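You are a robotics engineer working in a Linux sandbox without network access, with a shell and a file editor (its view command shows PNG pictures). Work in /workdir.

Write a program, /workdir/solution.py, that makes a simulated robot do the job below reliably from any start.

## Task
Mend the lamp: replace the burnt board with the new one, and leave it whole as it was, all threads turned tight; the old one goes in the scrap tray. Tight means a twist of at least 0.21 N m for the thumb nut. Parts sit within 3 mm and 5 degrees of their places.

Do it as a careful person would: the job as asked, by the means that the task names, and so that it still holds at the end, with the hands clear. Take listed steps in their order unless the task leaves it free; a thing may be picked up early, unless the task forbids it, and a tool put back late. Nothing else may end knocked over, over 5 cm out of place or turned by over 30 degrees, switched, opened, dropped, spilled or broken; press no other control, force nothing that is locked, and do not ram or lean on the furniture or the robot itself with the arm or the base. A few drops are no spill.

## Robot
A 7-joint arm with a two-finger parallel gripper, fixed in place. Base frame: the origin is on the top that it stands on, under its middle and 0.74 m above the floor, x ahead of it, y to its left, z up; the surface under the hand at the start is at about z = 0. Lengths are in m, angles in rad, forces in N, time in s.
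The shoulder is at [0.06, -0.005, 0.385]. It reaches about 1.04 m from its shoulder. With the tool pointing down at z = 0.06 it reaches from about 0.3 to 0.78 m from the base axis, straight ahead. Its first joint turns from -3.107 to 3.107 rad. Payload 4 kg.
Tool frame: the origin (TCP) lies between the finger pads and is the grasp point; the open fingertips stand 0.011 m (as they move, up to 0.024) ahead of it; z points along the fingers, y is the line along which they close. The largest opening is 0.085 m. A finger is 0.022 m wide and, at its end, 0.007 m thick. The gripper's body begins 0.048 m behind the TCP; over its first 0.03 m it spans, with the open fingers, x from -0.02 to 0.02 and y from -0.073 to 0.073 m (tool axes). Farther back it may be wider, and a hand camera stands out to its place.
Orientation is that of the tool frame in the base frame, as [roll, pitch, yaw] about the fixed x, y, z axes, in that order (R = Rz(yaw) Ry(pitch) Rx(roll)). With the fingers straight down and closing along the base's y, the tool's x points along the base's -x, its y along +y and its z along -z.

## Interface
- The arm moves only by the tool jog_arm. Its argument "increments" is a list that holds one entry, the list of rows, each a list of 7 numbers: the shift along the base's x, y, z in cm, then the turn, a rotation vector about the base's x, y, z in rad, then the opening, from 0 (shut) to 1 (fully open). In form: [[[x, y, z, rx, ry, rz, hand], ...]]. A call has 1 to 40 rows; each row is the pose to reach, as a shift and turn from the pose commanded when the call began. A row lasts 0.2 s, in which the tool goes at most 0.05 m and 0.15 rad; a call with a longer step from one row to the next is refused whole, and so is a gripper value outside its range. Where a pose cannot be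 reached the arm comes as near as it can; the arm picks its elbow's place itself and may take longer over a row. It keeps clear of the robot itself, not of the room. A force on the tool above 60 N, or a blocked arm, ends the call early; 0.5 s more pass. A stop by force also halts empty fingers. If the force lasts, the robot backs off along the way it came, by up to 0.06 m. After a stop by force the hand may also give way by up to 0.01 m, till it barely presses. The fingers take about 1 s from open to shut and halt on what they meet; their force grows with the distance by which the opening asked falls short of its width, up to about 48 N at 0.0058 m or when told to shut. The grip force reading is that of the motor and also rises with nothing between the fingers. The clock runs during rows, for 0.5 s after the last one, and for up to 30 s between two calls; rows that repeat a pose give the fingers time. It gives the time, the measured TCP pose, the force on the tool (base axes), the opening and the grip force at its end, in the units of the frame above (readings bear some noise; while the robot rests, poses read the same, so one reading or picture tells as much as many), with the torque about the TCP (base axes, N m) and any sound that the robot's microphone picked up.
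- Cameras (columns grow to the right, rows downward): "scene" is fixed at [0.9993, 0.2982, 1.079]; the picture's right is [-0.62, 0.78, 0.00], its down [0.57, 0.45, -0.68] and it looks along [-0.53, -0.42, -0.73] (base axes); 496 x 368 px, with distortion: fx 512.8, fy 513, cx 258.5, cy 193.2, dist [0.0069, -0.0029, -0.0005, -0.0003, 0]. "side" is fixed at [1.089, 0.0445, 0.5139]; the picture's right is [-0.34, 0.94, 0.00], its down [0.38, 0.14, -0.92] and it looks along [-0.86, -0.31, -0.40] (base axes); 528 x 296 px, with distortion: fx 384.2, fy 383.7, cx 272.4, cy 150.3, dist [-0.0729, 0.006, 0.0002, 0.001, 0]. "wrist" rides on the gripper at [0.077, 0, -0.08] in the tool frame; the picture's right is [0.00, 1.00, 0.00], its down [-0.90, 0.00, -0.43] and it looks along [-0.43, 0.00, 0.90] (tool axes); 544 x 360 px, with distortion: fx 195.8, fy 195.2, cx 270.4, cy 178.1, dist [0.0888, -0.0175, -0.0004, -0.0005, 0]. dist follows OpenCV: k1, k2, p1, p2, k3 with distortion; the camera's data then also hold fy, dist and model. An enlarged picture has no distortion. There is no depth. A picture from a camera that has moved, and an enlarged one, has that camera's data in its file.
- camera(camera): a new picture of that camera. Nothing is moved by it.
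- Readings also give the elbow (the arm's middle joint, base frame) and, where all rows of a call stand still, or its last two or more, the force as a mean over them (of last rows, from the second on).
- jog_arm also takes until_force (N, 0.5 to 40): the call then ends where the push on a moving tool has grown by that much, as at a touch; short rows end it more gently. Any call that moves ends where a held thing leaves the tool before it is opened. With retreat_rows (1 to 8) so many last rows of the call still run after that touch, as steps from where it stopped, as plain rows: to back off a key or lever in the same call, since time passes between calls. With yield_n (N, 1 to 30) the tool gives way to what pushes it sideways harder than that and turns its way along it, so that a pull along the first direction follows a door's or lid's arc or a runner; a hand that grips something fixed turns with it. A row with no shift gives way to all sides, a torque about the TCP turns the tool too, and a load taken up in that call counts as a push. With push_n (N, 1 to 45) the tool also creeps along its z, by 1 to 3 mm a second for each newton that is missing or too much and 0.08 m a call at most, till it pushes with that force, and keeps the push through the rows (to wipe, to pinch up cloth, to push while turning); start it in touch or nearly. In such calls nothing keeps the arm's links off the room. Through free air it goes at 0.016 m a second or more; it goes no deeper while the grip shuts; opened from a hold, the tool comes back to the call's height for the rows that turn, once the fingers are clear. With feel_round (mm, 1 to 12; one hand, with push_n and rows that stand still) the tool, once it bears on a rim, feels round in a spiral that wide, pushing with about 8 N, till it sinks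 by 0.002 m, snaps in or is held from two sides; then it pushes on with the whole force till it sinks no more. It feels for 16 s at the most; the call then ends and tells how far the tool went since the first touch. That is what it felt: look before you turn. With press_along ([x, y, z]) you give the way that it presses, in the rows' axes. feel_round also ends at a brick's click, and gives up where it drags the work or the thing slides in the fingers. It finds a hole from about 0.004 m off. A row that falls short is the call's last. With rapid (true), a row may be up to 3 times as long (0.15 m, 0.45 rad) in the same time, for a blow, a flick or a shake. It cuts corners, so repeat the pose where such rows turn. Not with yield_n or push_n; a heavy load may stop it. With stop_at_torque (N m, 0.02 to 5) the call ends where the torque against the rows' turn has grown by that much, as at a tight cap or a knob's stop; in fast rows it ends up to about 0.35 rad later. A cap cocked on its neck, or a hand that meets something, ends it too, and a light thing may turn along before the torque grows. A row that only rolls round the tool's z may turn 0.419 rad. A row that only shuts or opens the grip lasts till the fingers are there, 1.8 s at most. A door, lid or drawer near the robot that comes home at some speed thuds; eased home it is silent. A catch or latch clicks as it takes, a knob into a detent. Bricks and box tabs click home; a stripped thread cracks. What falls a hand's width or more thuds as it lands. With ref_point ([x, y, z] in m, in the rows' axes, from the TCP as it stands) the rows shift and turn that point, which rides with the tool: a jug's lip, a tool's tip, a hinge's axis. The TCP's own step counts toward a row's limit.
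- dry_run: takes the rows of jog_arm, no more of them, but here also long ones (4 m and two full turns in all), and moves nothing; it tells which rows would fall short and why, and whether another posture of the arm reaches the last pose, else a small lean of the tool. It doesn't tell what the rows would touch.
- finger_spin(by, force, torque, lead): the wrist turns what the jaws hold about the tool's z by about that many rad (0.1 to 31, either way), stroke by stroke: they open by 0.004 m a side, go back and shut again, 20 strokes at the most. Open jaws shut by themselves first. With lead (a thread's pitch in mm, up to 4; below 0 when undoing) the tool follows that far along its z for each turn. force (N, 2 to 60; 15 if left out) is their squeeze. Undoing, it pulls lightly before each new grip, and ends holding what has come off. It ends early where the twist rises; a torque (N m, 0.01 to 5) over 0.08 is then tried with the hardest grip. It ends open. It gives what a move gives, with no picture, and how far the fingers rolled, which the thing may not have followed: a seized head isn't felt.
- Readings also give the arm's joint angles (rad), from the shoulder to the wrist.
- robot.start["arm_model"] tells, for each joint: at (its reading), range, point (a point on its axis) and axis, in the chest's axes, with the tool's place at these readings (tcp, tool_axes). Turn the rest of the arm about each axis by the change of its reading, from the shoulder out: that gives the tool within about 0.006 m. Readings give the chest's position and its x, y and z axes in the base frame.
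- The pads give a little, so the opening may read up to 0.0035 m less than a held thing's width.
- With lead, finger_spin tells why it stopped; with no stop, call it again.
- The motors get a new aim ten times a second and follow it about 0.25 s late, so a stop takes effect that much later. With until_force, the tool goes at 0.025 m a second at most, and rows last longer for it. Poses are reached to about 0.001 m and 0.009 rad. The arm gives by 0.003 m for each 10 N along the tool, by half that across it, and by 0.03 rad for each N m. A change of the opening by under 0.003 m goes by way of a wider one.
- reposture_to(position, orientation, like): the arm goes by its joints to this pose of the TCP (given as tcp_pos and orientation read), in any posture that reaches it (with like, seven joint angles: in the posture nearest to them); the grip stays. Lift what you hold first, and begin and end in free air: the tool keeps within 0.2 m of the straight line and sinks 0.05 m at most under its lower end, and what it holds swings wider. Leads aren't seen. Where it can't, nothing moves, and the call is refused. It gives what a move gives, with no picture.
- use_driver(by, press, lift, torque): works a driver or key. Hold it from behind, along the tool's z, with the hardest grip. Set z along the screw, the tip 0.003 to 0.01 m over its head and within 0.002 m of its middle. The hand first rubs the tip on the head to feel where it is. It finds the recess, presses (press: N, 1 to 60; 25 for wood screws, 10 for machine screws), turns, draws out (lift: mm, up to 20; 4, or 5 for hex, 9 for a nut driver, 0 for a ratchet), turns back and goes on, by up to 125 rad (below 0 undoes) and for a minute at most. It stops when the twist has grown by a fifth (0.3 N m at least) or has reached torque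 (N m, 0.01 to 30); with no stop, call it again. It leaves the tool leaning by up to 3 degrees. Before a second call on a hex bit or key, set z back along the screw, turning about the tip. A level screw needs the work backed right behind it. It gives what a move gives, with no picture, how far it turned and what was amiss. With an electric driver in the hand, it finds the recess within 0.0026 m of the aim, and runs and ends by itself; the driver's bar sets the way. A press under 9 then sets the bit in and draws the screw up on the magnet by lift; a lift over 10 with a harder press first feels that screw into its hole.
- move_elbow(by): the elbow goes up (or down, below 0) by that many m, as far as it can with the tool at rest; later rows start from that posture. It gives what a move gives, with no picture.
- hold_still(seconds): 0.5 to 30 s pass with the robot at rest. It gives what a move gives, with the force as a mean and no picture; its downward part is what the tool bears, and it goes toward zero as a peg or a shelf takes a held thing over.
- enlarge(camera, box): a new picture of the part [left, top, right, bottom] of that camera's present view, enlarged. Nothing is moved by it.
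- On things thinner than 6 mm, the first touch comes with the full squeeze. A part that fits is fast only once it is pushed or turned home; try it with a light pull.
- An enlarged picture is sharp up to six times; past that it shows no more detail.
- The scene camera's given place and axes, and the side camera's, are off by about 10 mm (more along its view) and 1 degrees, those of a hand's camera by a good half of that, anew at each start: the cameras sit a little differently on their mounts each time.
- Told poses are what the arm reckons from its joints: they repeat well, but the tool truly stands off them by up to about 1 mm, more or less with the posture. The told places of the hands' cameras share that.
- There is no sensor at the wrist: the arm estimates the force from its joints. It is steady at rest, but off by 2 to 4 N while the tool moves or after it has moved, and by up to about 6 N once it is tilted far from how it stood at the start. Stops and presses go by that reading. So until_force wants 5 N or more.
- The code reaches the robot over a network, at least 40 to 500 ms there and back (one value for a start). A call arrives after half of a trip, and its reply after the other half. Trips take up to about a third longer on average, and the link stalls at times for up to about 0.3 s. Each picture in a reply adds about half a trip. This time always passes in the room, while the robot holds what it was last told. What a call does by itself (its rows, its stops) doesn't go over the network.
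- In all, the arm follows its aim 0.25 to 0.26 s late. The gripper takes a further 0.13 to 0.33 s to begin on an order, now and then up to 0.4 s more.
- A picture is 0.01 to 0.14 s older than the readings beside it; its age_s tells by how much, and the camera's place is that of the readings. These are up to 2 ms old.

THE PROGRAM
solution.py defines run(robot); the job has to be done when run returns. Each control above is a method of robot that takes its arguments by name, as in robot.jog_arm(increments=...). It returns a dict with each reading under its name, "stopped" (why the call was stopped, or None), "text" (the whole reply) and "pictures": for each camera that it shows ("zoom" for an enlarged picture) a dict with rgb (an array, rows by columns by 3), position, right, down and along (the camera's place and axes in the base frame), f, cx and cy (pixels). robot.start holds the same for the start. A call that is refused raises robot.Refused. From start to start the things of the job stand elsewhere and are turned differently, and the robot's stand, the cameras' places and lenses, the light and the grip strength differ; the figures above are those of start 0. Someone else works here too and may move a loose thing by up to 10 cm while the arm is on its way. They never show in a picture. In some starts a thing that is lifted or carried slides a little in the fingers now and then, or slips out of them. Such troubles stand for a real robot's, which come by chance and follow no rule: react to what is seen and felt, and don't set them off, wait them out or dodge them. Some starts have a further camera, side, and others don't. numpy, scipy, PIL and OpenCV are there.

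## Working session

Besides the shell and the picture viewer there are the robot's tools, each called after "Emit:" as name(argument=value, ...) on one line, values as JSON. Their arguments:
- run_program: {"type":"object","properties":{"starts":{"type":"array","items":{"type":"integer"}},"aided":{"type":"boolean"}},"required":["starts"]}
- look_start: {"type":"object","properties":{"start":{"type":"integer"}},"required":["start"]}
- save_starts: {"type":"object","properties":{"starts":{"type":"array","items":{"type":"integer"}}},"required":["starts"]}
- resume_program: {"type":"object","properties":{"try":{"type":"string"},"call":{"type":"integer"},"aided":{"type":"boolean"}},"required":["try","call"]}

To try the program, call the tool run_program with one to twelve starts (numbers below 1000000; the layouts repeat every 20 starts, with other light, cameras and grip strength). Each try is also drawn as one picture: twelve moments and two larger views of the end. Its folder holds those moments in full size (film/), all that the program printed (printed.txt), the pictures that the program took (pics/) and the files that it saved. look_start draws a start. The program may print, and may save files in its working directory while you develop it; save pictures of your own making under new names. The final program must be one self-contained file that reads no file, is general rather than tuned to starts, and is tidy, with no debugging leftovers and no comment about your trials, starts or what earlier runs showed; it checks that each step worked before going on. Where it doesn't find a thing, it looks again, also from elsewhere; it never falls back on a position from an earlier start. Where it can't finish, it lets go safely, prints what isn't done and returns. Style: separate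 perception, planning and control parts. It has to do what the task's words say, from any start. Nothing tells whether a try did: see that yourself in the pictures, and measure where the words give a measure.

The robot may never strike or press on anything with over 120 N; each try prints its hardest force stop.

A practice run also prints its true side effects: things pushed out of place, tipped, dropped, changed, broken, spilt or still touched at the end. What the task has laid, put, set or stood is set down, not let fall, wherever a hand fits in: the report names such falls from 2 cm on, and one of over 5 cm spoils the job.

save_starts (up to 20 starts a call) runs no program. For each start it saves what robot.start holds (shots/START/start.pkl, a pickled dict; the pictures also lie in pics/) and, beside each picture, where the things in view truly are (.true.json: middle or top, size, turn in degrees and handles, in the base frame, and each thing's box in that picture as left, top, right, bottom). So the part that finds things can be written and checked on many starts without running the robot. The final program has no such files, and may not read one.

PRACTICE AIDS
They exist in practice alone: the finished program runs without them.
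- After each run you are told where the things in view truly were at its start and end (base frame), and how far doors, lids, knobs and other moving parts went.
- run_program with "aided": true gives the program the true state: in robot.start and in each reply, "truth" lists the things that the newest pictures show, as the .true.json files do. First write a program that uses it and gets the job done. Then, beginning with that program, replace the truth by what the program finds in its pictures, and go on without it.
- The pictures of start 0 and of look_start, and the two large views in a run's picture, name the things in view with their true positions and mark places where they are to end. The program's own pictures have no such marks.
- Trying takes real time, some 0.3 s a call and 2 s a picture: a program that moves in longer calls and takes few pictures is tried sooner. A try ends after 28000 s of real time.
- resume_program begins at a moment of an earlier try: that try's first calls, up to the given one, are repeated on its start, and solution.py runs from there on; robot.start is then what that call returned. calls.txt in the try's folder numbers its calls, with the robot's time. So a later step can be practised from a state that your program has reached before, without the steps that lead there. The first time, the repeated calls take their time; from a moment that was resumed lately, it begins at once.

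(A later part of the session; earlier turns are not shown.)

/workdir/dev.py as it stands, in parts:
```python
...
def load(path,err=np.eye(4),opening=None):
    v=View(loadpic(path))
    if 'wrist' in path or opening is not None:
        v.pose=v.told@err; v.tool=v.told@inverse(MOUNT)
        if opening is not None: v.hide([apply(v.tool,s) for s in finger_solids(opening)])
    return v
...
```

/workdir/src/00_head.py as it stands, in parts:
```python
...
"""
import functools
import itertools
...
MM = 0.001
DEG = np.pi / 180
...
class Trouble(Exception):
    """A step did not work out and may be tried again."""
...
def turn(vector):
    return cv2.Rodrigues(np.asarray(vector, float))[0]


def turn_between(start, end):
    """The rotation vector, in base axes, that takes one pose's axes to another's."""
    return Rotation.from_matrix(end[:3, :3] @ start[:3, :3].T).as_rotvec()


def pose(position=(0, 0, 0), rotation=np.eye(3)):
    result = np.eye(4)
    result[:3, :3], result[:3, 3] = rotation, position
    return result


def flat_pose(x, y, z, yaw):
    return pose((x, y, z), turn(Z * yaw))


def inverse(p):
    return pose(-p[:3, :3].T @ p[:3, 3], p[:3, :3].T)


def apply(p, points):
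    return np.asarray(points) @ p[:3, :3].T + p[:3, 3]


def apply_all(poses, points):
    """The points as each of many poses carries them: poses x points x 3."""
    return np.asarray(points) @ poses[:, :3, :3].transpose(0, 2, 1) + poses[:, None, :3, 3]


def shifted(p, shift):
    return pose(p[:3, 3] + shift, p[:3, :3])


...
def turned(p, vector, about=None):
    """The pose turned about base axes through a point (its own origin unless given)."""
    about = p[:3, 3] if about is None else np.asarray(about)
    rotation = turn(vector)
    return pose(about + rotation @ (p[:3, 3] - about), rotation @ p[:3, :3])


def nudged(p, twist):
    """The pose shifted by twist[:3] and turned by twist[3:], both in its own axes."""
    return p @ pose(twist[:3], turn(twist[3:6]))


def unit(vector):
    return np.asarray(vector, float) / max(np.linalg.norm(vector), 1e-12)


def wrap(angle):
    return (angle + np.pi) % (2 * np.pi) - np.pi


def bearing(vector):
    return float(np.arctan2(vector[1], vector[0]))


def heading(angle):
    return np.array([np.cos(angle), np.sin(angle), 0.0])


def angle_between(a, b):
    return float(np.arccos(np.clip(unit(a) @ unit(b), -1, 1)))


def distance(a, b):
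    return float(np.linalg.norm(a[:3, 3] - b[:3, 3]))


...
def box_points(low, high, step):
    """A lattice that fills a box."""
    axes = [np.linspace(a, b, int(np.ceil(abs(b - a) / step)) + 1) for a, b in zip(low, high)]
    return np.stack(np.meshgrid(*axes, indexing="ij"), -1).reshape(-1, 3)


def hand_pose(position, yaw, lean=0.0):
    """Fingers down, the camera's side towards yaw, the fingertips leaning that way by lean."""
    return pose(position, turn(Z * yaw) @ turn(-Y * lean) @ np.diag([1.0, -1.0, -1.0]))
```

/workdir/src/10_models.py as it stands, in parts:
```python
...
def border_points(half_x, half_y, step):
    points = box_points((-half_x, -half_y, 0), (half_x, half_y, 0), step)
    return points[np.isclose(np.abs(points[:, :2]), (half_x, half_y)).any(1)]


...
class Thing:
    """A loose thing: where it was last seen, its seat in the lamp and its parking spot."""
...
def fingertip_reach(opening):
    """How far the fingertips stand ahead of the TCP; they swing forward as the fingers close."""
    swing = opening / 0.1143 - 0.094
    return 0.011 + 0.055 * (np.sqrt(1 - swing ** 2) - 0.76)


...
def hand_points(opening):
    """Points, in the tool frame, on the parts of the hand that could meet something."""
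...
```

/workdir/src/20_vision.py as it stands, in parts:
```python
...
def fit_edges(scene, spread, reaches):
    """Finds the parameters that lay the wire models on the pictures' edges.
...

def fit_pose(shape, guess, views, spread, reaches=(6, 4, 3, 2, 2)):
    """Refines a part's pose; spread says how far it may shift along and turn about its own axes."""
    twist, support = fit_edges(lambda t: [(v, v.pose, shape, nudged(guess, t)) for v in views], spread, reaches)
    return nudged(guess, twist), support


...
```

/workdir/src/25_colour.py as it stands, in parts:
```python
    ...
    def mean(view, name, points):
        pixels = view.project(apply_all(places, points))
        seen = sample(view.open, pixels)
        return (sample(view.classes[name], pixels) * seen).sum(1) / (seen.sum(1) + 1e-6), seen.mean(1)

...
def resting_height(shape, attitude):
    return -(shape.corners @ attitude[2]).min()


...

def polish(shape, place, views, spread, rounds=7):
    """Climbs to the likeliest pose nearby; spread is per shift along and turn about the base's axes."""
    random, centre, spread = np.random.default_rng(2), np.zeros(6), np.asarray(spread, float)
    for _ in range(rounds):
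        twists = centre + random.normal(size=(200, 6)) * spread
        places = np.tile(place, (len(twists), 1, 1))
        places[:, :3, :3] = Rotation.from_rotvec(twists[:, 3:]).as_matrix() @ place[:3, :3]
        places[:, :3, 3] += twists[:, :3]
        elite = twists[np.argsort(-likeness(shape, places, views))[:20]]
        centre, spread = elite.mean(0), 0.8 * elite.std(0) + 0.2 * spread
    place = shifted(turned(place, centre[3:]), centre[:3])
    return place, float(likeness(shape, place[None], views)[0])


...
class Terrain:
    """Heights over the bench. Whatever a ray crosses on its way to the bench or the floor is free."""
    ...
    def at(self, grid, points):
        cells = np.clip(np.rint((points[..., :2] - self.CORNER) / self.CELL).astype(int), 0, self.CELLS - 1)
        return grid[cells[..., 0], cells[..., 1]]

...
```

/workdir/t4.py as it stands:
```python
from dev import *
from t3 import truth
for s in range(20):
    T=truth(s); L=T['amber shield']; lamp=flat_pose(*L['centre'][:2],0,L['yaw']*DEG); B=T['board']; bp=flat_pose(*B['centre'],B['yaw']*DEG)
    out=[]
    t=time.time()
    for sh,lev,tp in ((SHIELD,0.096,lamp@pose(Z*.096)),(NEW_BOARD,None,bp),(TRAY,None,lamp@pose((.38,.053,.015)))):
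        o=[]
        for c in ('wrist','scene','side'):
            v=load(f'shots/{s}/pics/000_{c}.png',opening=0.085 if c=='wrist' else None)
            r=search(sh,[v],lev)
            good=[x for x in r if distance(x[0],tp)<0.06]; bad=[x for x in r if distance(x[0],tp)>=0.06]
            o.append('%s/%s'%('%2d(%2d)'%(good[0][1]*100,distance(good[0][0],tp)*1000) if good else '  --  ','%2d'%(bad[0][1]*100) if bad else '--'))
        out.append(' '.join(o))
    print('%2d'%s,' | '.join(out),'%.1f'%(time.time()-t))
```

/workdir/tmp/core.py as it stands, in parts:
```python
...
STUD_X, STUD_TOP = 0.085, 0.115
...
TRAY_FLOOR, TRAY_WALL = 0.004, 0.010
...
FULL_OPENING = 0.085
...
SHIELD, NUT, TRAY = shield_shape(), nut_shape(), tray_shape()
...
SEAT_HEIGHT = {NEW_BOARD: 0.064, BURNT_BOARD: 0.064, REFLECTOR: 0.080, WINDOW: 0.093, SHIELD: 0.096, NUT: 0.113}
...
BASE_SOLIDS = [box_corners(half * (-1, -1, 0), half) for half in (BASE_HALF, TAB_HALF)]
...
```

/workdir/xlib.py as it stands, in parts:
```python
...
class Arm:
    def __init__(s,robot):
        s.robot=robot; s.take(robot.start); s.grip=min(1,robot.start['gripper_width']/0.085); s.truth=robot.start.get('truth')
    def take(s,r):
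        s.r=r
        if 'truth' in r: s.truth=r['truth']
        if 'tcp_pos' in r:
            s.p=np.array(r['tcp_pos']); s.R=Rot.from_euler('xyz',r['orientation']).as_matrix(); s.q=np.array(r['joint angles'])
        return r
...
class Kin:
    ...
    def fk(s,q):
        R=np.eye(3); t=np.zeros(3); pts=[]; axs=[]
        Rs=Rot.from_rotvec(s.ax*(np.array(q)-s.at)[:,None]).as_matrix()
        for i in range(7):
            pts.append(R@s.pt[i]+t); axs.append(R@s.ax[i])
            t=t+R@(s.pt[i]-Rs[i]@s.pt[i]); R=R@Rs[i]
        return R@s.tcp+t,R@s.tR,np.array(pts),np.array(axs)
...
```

```bash
cd /workdir
python3 - <<'E'
p='/workdir/src/00_head.py'; s=open(p).read()
s=s.replace('''def unit(vector):''','''def moved(p, twist, axes):
    """The pose shifted by twist[:3] and turned on the spot by twist[3:], both in the given axes."""
    return pose(p[:3, 3] + axes @ twist[:3], turn(axes @ twist[3:6]) @ p[:3, :3])


def unit(vector):''')
s=s.replace('''def nudged(p, twist):
    """The pose shifted by twist[:3] and turned by twist[3:], both in its own axes."""
    return p @ pose(twist[:3], turn(twist[3:6]))


''','')
open(p,'w').write(s)
p='/workdir/src/20_vision.py'; s=open(p).read()
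i=s.index('def fit_pose')
s=s[:i]+'''def fit_pose(shape, guess, views, spread, axes=np.eye(3), reaches=(6, 4, 3, 2, 2)):
    """Refines a thing's pose; spread says how far it may shift along and turn about the axes."""
    twist, support = fit_edges(lambda t: [(v, v.pose, shape, moved(guess, t, axes)) for v in views], spread, reaches)
    return moved(guess, twist, axes), support


def calibrate(views, lamp):
    """The closed lamp's pose and the wrist camera's error on its mount, from views all round it."""
    def unpack(values):
        return moved(lamp, np.r_[values[:3], 0, 0, values[3]], np.eye(3)), pose(values[4:7], turn(values[7:]))

    def scene(values):
        place, error = unpack(values)
        things = [(SHIELD, place @ pose(Z * SEAT_HEIGHT[SHIELD]))]
        things += [(NUT, place @ pose((s * STUD_X, 0, SEAT_HEIGHT[NUT]))) for s in (-1, 1)]
        return [(view, view.told @ error, *thing) for view in views for thing in things]

    spread = [0.02, 0.02, 0.3 * MM, 5 * DEG] + [6 * MM] * 3 + [0.7 * DEG] * 3
    values, support = fit_edges(scene, spread, (12, 10, 8, 6, 4, 3, 2, 2, 1.5))
    return (*unpack(values), support)


'''
open(p,'w').write(s)
p='/workdir/src/25_colour.py'; s=open(p).read()
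s=s.replace('''def polish(shape, place, views, spread, rounds=7):
    """Climbs to the likeliest pose nearby; spread is per shift along and turn about the base's axes."""''','''def polish(shape, place, views, spread, axes=np.eye(3), rounds=7):
    """Climbs to the likeliest pose nearby; spread is per shift along and turn about the axes."""''')
s=s.replace('''Rotation.from_rotvec(twists[:, 3:]).as_matrix() @ place[:3, :3]
        places[:, :3, 3] += twists[:, :3]''','''Rotation.from_rotvec(twists[:, 3:] @ axes.T).as_matrix() @ place[:3, :3]
        places[:, :3, 3] += twists[:, :3] @ axes.T''')
s=s.replace("place = shifted(turned(place, centre[3:]), centre[:3])","place = moved(place, centre, axes)")
open(p,'w').write(s)
E
cat > src/40_planning.py <<'E'
# ======================================================================================
# Planning: reach, grasps, goals and routes
# ======================================================================================

SHOULDER = np.array([0.06, 0.0, 0.385])
UPPER_ARM, FOREARM, HAND_LENGTH = 0.4208, 0.3143, 0.3095
TIP_GAP = 2.5 * MM
SAFE_HEIGHT = 0.38


def azimuth(point):
    return bearing(np.asarray(point) - SHOULDER)


def radius(point):
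    return np.linalg.norm(np.asarray(point)[..., :2] - SHOULDER[:2], axis=-1)


def posture(tool):
    """The joint angles that reach a tool pose with the elbow up, or None if there are none."""
    wrist = tool[:3, 3] - HAND_LENGTH * tool[:3, 2] - SHOULDER
    span, out = np.linalg.norm(wrist), np.linalg.norm(wrist[:2])
    if not 0.255 < span < 0.722 or out < 0.15:
        return None
    bend = np.arccos((span ** 2 - UPPER_ARM ** 2 - FOREARM ** 2) / (2 * UPPER_ARM * FOREARM))
    lift = np.arctan2(out, wrist[2]) - np.arctan2(FOREARM * np.sin(bend), UPPER_ARM + FOREARM * np.cos(bend))
    hand = (turn(Z * bearing(wrist)) @ turn(Y * (lift + bend))).T @ tool[:3, :3] @ np.diag([-1, -1, 1])
    sign = 1 if hand[0, 2] >= 0 else -1
    twist, pitch = np.arctan2(sign * hand[1, 2], sign * hand[0, 2]), sign * np.arccos(np.clip(hand[2, 2], -1, 1))
    roll = np.arctan2(hand[1, 0] - hand[0, 1], hand[0, 0] + hand[1, 1])
    if abs(pitch) > 1.9 or abs(roll) > 2.3:
        return None
    return [bearing(wrist), lift, 0.0, bend, -twist, pitch, wrap(twist - roll)]


def polar(tool):
    """A tool pose about the first joint: azimuth, radius, height, roll from outward, and tilt."""
    around = azimuth(tool[:3, 3])
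    local = turn(-Z * around) @ tool[:3, :3]
    tilt = unit(np.cross(-Z, local[:, 2])) * angle_between(-Z, local[:, 2])
    return np.r_[around, radius(tool[:3, 3]), tool[2, 3], bearing(turn(-tilt) @ local[:, 0]), tilt]


def from_polar(values):
    around, out, z, roll = values[:4]
    rotation = turn(Z * around) @ turn(values[4:]) @ hand_pose((0, 0, 0), roll)[:3, :3]
    return pose(SHOULDER * (1, 1, 0) + out * heading(around) + z * Z, rotation)


def outward(yaw, point):
    """Of a line's two directions, the one that points away from the robot."""
    return yaw if np.cos(yaw - azimuth(point)) >= 0 else wrap(yaw + np.pi)


def lying(thing):
    """A frame in the thing's middle, x along it and z up as it lies, with its width and half height."""
    axes, half = thing.pose[:3, :3], thing.shape.half
    if thing.shape.round and abs(axes[2, 2]) < 0.7:
        along = axes[:, 2]
        up, width, drop = unit(Z - along * along[2]), 2 * half[0], half[0]
    else:
        along, top = axes[:, 0], 2 if abs(axes[2, 2]) >= abs(axes[2, 1]) else 1
        up, width, drop = axes[:, top] * np.sign(axes[2, top]), 2 * half[3 - top], half[top]
    return pose(thing.pose[:3, 3], np.column_stack([along, np.cross(up, along), up])), width, drop


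def grasps(thing):
    """Ways to take a thing across its width, as (cost, tool pose); a plain one from above is cheapest."""
    frame, width, drop = lying(thing)
    reach = fingertip_reach(width)
    standing_nut = thing.shape.round and abs(thing.pose[2, 2]) >= 0.7
    yaws = np.arange(12) * np.pi / 6 if standing_nut else (0, np.pi)
    offsets = [x for x in np.arange(-5, 6) * 0.015 if abs(x) <= max(thing.shape.half[0] - 0.019, 0)]
    for yaw, offset, lean in itertools.product(yaws, offsets, np.array([0, -10, 10, -20, 20, 28, 36, 44, 52]) * DEG):
        height = TIP_GAP - drop + reach * np.cos(lean) + 0.011 * abs(np.sin(lean))
        tool = frame @ hand_pose(heading(yaw) * (offset - (reach - 6 * MM) * np.sin(lean)) + height * Z, yaw, lean)
        yield 12 * abs(offset) + abs(lean), tool


class Planner:
    """Holds what is known of the workplace and finds room in it."""

    def __init__(self):
        self.terrain, self.lamp, self.things = Terrain(), None, []

    def solids(self, without=None):
        base = [] if self.lamp is None else [apply(self.lamp, solid) for solid in BASE_SOLIDS]
        return base + [s for t in self.things if t is not without and t.pose is not None for s in t.solids()]

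    def surface(self, without=None):
        return self.terrain.surface(self.solids(without))

    def headroom(self, surface, points):
        return (points[..., 2] - self.terrain.at(surface, points)).min(-1)

    def fits(self, tool, opening, surface, margin=1 * MM):
        """Whether the hand reaches this pose from a little above and meets nothing there."""
        return (self.headroom(surface, apply(tool, hand_points(opening))) > margin
                and posture(tool) is not None and posture(shifted(tool, 0.04 * Z)) is not None)

    def opening_for(self, tool, width, surface):
        """The widest approach opening that has room, or None."""
        openings = (min(width + play, FULL_OPENING) for play in (0.022, 0.012))
        return next((opening for opening in openings if self.fits(tool, opening, surface)), None)

    def viewpoint(self, target, yaw, away):
        """A free pose that points at the target from about that far."""
        surface = ndimage.maximum_filter(self.surface(), 5)
        sideways = np.cross(heading(azimuth(target)), Z)
        for extra, lean in itertools.product(np.arange(9) * 0.04, np.array([0, 10, -10, 20, -20, 30, 40, 50]) * DEG):
            rotation = turn(sideways * lean) @ hand_pose((0, 0, 0), yaw)[:3, :3]
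            tool = pose(target - (away + extra) * rotation[:, 2], rotation)
            if self.fits(tool, FULL_OPENING, surface, 0.015):
                return tool
        raise Trouble("there is no place to look from")

    def transfer(self, thing, goals, limit=np.inf):
        """The cheapest grasp that serves both to take the thing and to lay it at one of the goals.

        Returns (tool pose, opening, goal), or None if no grasp within the cost limit does.
        """
        surface, width = self.surface(thing), lying(thing)[1]
        takes = [(cost + 0.05 * abs(polar(tool)[3]), tool, self.opening_for(tool, width, surface))
                 for cost, tool in grasps(thing) if cost <= limit]
        best, best_cost = None, np.inf
        for cost, tool, opening in sorted((take for take in takes if take[2]), key=lambda take: take[0]):
            for goal_cost, goal in goals:
                if cost + goal_cost >= best_cost:
                    break
                end = goal @ inverse(thing.pose) @ tool
                total = cost + goal_cost + 0.1 * abs(polar(end)[3])
                if total < best_cost and self.fits(end, width + 0.012, surface):
                    best, best_cost = (tool, opening, goal), total
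        return best

    def seat_goals(self, thing):
        turns = np.arange(12) * np.pi / 6 if thing.shape.round else (0, np.pi)
        costs = [0.0 if thing.shape.round or thing.shape.face or not angle else 1.0 for angle in turns]
        return [(cost, turned(thing.seat, Z * angle)) for cost, angle in zip(costs, turns)]

    def tray_goals(self, thing, tray):
        level = TRAY_FLOOR - tray.shape.half[2] + lying(thing)[2]
        attitude = inverse(lying(thing)[0]) @ thing.pose
        goals = [(10 * np.hypot(x, y), tray.pose @ flat_pose(x, y, level, yaw) @ attitude)
                 for x, y, yaw in itertools.product((0, -0.01, 0.01), (0, -0.008, 0.008), (0, np.pi))]
        return sorted(goals, key=lambda goal: goal[0])

    def parking_goals(self, thing, attitude=np.eye(3), count=150):
        """Free places on the bench near the lamp, in easy reach and away from its edge, as (cost, pose)."""
        terrain, shape = self.terrain, thing.shape
        reserved = [s for t in self.things if t is not thing and t.spot is not None for s in t.solids(t.spot)]
        surface = terrain.surface(self.solids(thing) + reserved)
        room = ndimage.distance_transform_edt(terrain.bench & (surface == 0)) * terrain.CELL
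        brink = ndimage.distance_transform_edt(terrain.bench | (terrain.height > 0)) * terrain.CELL
        turns = (0,) if shape.round else np.arange(-2, 4) * np.pi / 6
        level = resting_height(shape, attitude)
        spots = box_points((-0.42, -0.3, level), (0.42, 0.3, level), 0.015)
        places = np.tile(np.eye(4), (len(turns), len(spots), 1, 1))
        places[..., :3, :3] = np.array([turn(Z * angle) @ attitude for angle in turns])[:, None]
        places[..., :3, 3] = spots
        places = self.lamp @ places.reshape(-1, 4, 4)
        outline, centres = apply_all(places, border_points(*shape.half[:2], 0.02)), places[:, :3, 3]
        space = np.minimum(terrain.at(room, outline).min(1), terrain.at(room, centres))
        home = thing.seat[:3, 3]
        crossed = np.mean([terrain.at((surface > 0) & (surface < 0.035), outline + s * (home - centres)[:, None]).mean(1)
                           for s in (0.25, 0.5)], axis=0)
        costs = (2 * np.linalg.norm(centres - home, axis=1) + 0.1 * np.abs(np.repeat(turns, len(spots))) + 0.5 * crossed
                 + 6 * np.maximum(0.05 - space, 0) + 3 * np.maximum(np.abs(radius(centres) - 0.5) - 0.12, 0)
                 + 4 * np.maximum((0.12 if shape.round else 0.06) - terrain.at(brink, outline).min(1), 0))
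        order = [i for i in np.argsort(costs) if space[i] >= 0.027 and 0.28 < radius(centres[i]) < 0.7]
        wide = ndimage.maximum_filter(surface, 3)
        goals = []
        for i in order:
            frame, width, drop = lying(Thing(thing.name, shape, places[i]))
            plain = hand_pose(centres[i] + Z * (0.027 - drop), outward(bearing(frame[:3, 0]), centres[i]))
            if self.fits(plain, min(width + 0.022, FULL_OPENING), wide):
                turnings = np.arange(-3, 3) * np.pi / 3 if shape.round else (0, np.pi)
                goals += [(costs[i], turned(places[i], Z * angle)) for angle in turnings]
            if len(goals) >= count:
                break
        return goals

    def nudge(self, thing):
        """Start and end of a push with shut fingers that brings a far bar nearer, or None."""
        frame, width, _ = lying(thing)
        out = heading(azimuth(frame[:3, 3]))
        side, near = frame[:3, 1] * np.sign(frame[:3, 1] @ out), -frame[:3, 0] * np.sign(frame[:3, 0] @ out)
        surface, others, reach = self.surface(), self.surface(thing), fingertip_reach(0.0)
        for offset, lean, gap in itertools.product((0, 0.015, 0.03, 0.045), np.arange(20, 56, 5) * DEG, np.arange(2, 8) * 0.008):
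            tip = (frame[:3, 3] + offset * near + (width / 2 + gap) * side) * (1, 1, 0) + Z * (4 * MM + 0.011 * np.sin(lean))
            start = hand_pose(tip, azimuth(tip), lean) @ pose(-reach * Z)
            end = shifted(start, -(gap + 0.07) * side)
            if self.fits(start, 0.0, surface) and self.fits(end, 0.0, others):
                return start, end
        return None

    def route(self, start, end, body, carried=None):
        """Waypoints round the first joint that keep the body's points (tool frame) over everything.

        A carried thing is kept low and over the bench.
        """
        surface = ndimage.maximum_filter(self.surface(carried), 5)
        first, last = polar(start), polar(end)
        count = 3 + int(distance(start, end) / 0.012 + np.abs(last - first)[3:].sum() / 0.1)
        shares = np.linspace(0, 1, count)[:, None]
        options = []
        for bulge in np.array([0, 1, -1, 2, -2, 3.5, -3.5]) * min(0.04, distance(start, end) / 5):
            steps = first + shares * (last - first)
            steps[:, 1] += bulge * np.sin(np.pi * shares[:, 0])
            if carried:
                steps[:, 2] = min(first[2], last[2])
            points = apply_all(np.array([from_polar(step) for step in steps]), body)
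            needed = steps[:, 2] + (0.012 if carried else 0.014) - self.headroom(surface, points)
            steps[:, 2] = np.maximum(steps[:, 2], ndimage.maximum_filter1d(needed, 3))
            poses = [from_polar(step) for step in steps]
            cost = steps[:, 2].max() + steps[:, 2].mean() + 0.3 * abs(bulge) + np.mean([posture(p) is None for p in poses])
            if carried:
                cost += 1 - self.terrain.at(self.terrain.bench, np.array(poses)[:, :3, 3]).mean()
            options.append((cost, poses))
        return min(options, key=lambda option: option[0])[1]


E
cat > src/50_control.py <<'E'
# ======================================================================================
# Control
# ======================================================================================

class Arm:
    """Moves the arm through poses and keeps its latest readings."""

    ROW_TIME, MOST_ROWS = 0.2, 38

    def __init__(self, robot):
        self.robot = robot
        self.read(robot.start)
        self.opening = min(self.width, FULL_OPENING)

    def read(self, reply):
        self.tool = pose(reply["tcp_pos"], Rotation.from_euler("xyz", reply["orientation"]).as_matrix())
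        self.width, self.joints = reply["gripper_width"], np.array(reply["joint angles"])
        self.force, self.moment = np.array(reply["force"]), np.array(reply["moment"])
        return reply["stopped"]

    def jog(self, twists, **options):
        """Runs rows of (shift, turn) from the commanded pose. Returns whether a stop asked for came."""
        rows = [[*(100 * float(v) for v in t[:3]), *(float(v) for v in t[3:]), float(self.opening / FULL_OPENING)] for t in twists]
        try:
            stopped = self.read(self.robot.jog_arm(increments=[rows], **options))
        except self.robot.Refused as refusal:
            raise Trouble(f"a move was refused: {refusal}")
        if stopped and "left the tool" in stopped:
            raise Trouble("the thing slipped out of the fingers")
        if stopped and not options:
            raise Trouble(f"the arm was stopped: {stopped}")
        return bool(stopped)

    def follow(self, poses, speed=0.15, **options):
        """Goes through the poses in straight steps; the last row is repeated so that the arm is at rest."""
        steps, previous = [], self.tool
        for goal in poses:
            shift, swing = goal[:3, 3] - previous[:3, 3], turn_between(previous, goal)
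            count = int(max(np.linalg.norm(shift) / (speed * self.ROW_TIME), np.linalg.norm(swing) / 0.125)) + 1
            steps += [moved(previous, np.r_[shift, swing] * (k + 1) / count, np.eye(3)) for k in range(count)]
            previous = goal
        while steps:
            twists = [np.r_[step[:3, 3] - self.tool[:3, 3], turn_between(self.tool, step)] for step in steps[:self.MOST_ROWS]]
            count = next((k for k, twist in enumerate(twists) if k and np.linalg.norm(twist[3:]) > 2.8), len(twists))
            if np.linalg.norm(twists[0][:3]) > 0.048 or np.linalg.norm(twists[0][3:]) > 0.148:
                raise Trouble("the arm fell short of its path")
            if self.jog(twists[:count] + [twists[count - 1]], **options):
                return True
            steps = steps[count:]
        return False

    def error(self, goal):
        """How far the tool is off a pose, as the shift of a point a bar's half length from the TCP."""
        return distance(self.tool, goal) + 0.08 * np.linalg.norm(turn_between(self.tool, goal))

    def settle(self, goal, tolerance=0.4 * MM):
        for _ in range(3):
            if self.error(goal) > tolerance:
                self.follow([goal], 0.08)
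        if self.error(goal) > 5 * MM:
            raise Trouble("the arm does not reach its aim")

    def shift(self, vector, speed=0.08, **options):
        return self.follow([shifted(self.tool, vector)], speed, **options)

    def feel(self, vector, force=6.0):
        """Moves slowly till the tool meets something. Returns whether it did."""
        return self.shift(vector, 0.02, until_force=force)

    def set_opening(self, opening):
        if abs(opening - self.opening) > 1e-4:
            self.opening = opening
            self.jog([np.zeros(6)] * 2)

    def roll(self, angle, rise=0.0, step=0.3, **options):
        """Turns about the upright through the TCP, anticlockwise from above."""
        count = int(abs(angle) / step) + 1
        return self.jog([np.r_[0, 0, rise, 0, 0, angle] * (k + 1) / count for k in range(count)], **options)

    def feel_round(self, width):
        """Spirals the held part on what it bears on till it sinks."""
        self.jog([np.zeros(6)] * 3, push_n=10, feel_round=width / MM, press_along=[0, 0, -1])

    def reposture(self, goal):
        angles = Rotation.from_matrix(goal[:3, :3]).as_euler("xyz")
        try:
            self.read(self.robot.reposture_to(position=goal[:3, 3].tolist(), orientation=angles.tolist(),
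                                              like=[float(q) for q in posture(goal)]))
        except self.robot.Refused as refusal:
            raise Trouble(f"the arm cannot change its posture: {refusal}")

    def raise_elbow(self):
        """Turning the hand swings the elbow aside little by little; this brings it back up."""
        if abs(self.joints[2]) > 0.3:
            with contextlib.suppress(self.robot.Refused):
                self.read(self.robot.move_elbow(by=0.15))


E
sed -i 's/^import functools/import contextlib\nimport functools/' src/00_head.py
python3 - <<'E'
import sys; sys.path.insert(0,'/workdir')
import os; os.chdir('/workdir')
from dev import *
from xlib import Kin
K=Kin(pickle.load(open('shots/0/start.pkl','rb')))
for t in (hand_pose((.5,-.2,.1),0),hand_pose((.3,.1,.03),1.5),hand_pose((.85,-.2,.03),.3,.7),hand_pose((.2,.25,.03),-.5,-.2),hand_pose((.5,-.2,.4),-1.9)):
    q=posture(t); p,R,_,_=K.fk(q); print(np.round(q,2),(p-t[:3,3])*1000,np.linalg.norm(turn_between(pose(p,R),t)).round(4),np.abs(from_polar(polar(t))-t).max().round(6))
E
```

```text
[-0.43  0.82  0.    1.73 -0.    0.59  0.43] [ 0.8949  1.3277 -0.1154] 0.0005 0.0
[ 0.39  0.9   0.    2.46  0.   -0.23  1.11] [-0.3812  1.3547 -0.137 ] 0.0004 0.0
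[-0.41  1.37  0.    0.9  -1.    0.52  1.51] [0.9512 1.224  0.127 ] 0.0005 0.0
[ 0.85  0.9   0.    2.36  1.22 -0.21 -2.56] [-0.9584  0.4506 -0.1077] 0.0004 0.0
[-0.43  0.43  0.    1.33 -0.    1.38 -1.47] [ 0.8129  1.2652 -0.0934] 0.0005 0.0
```

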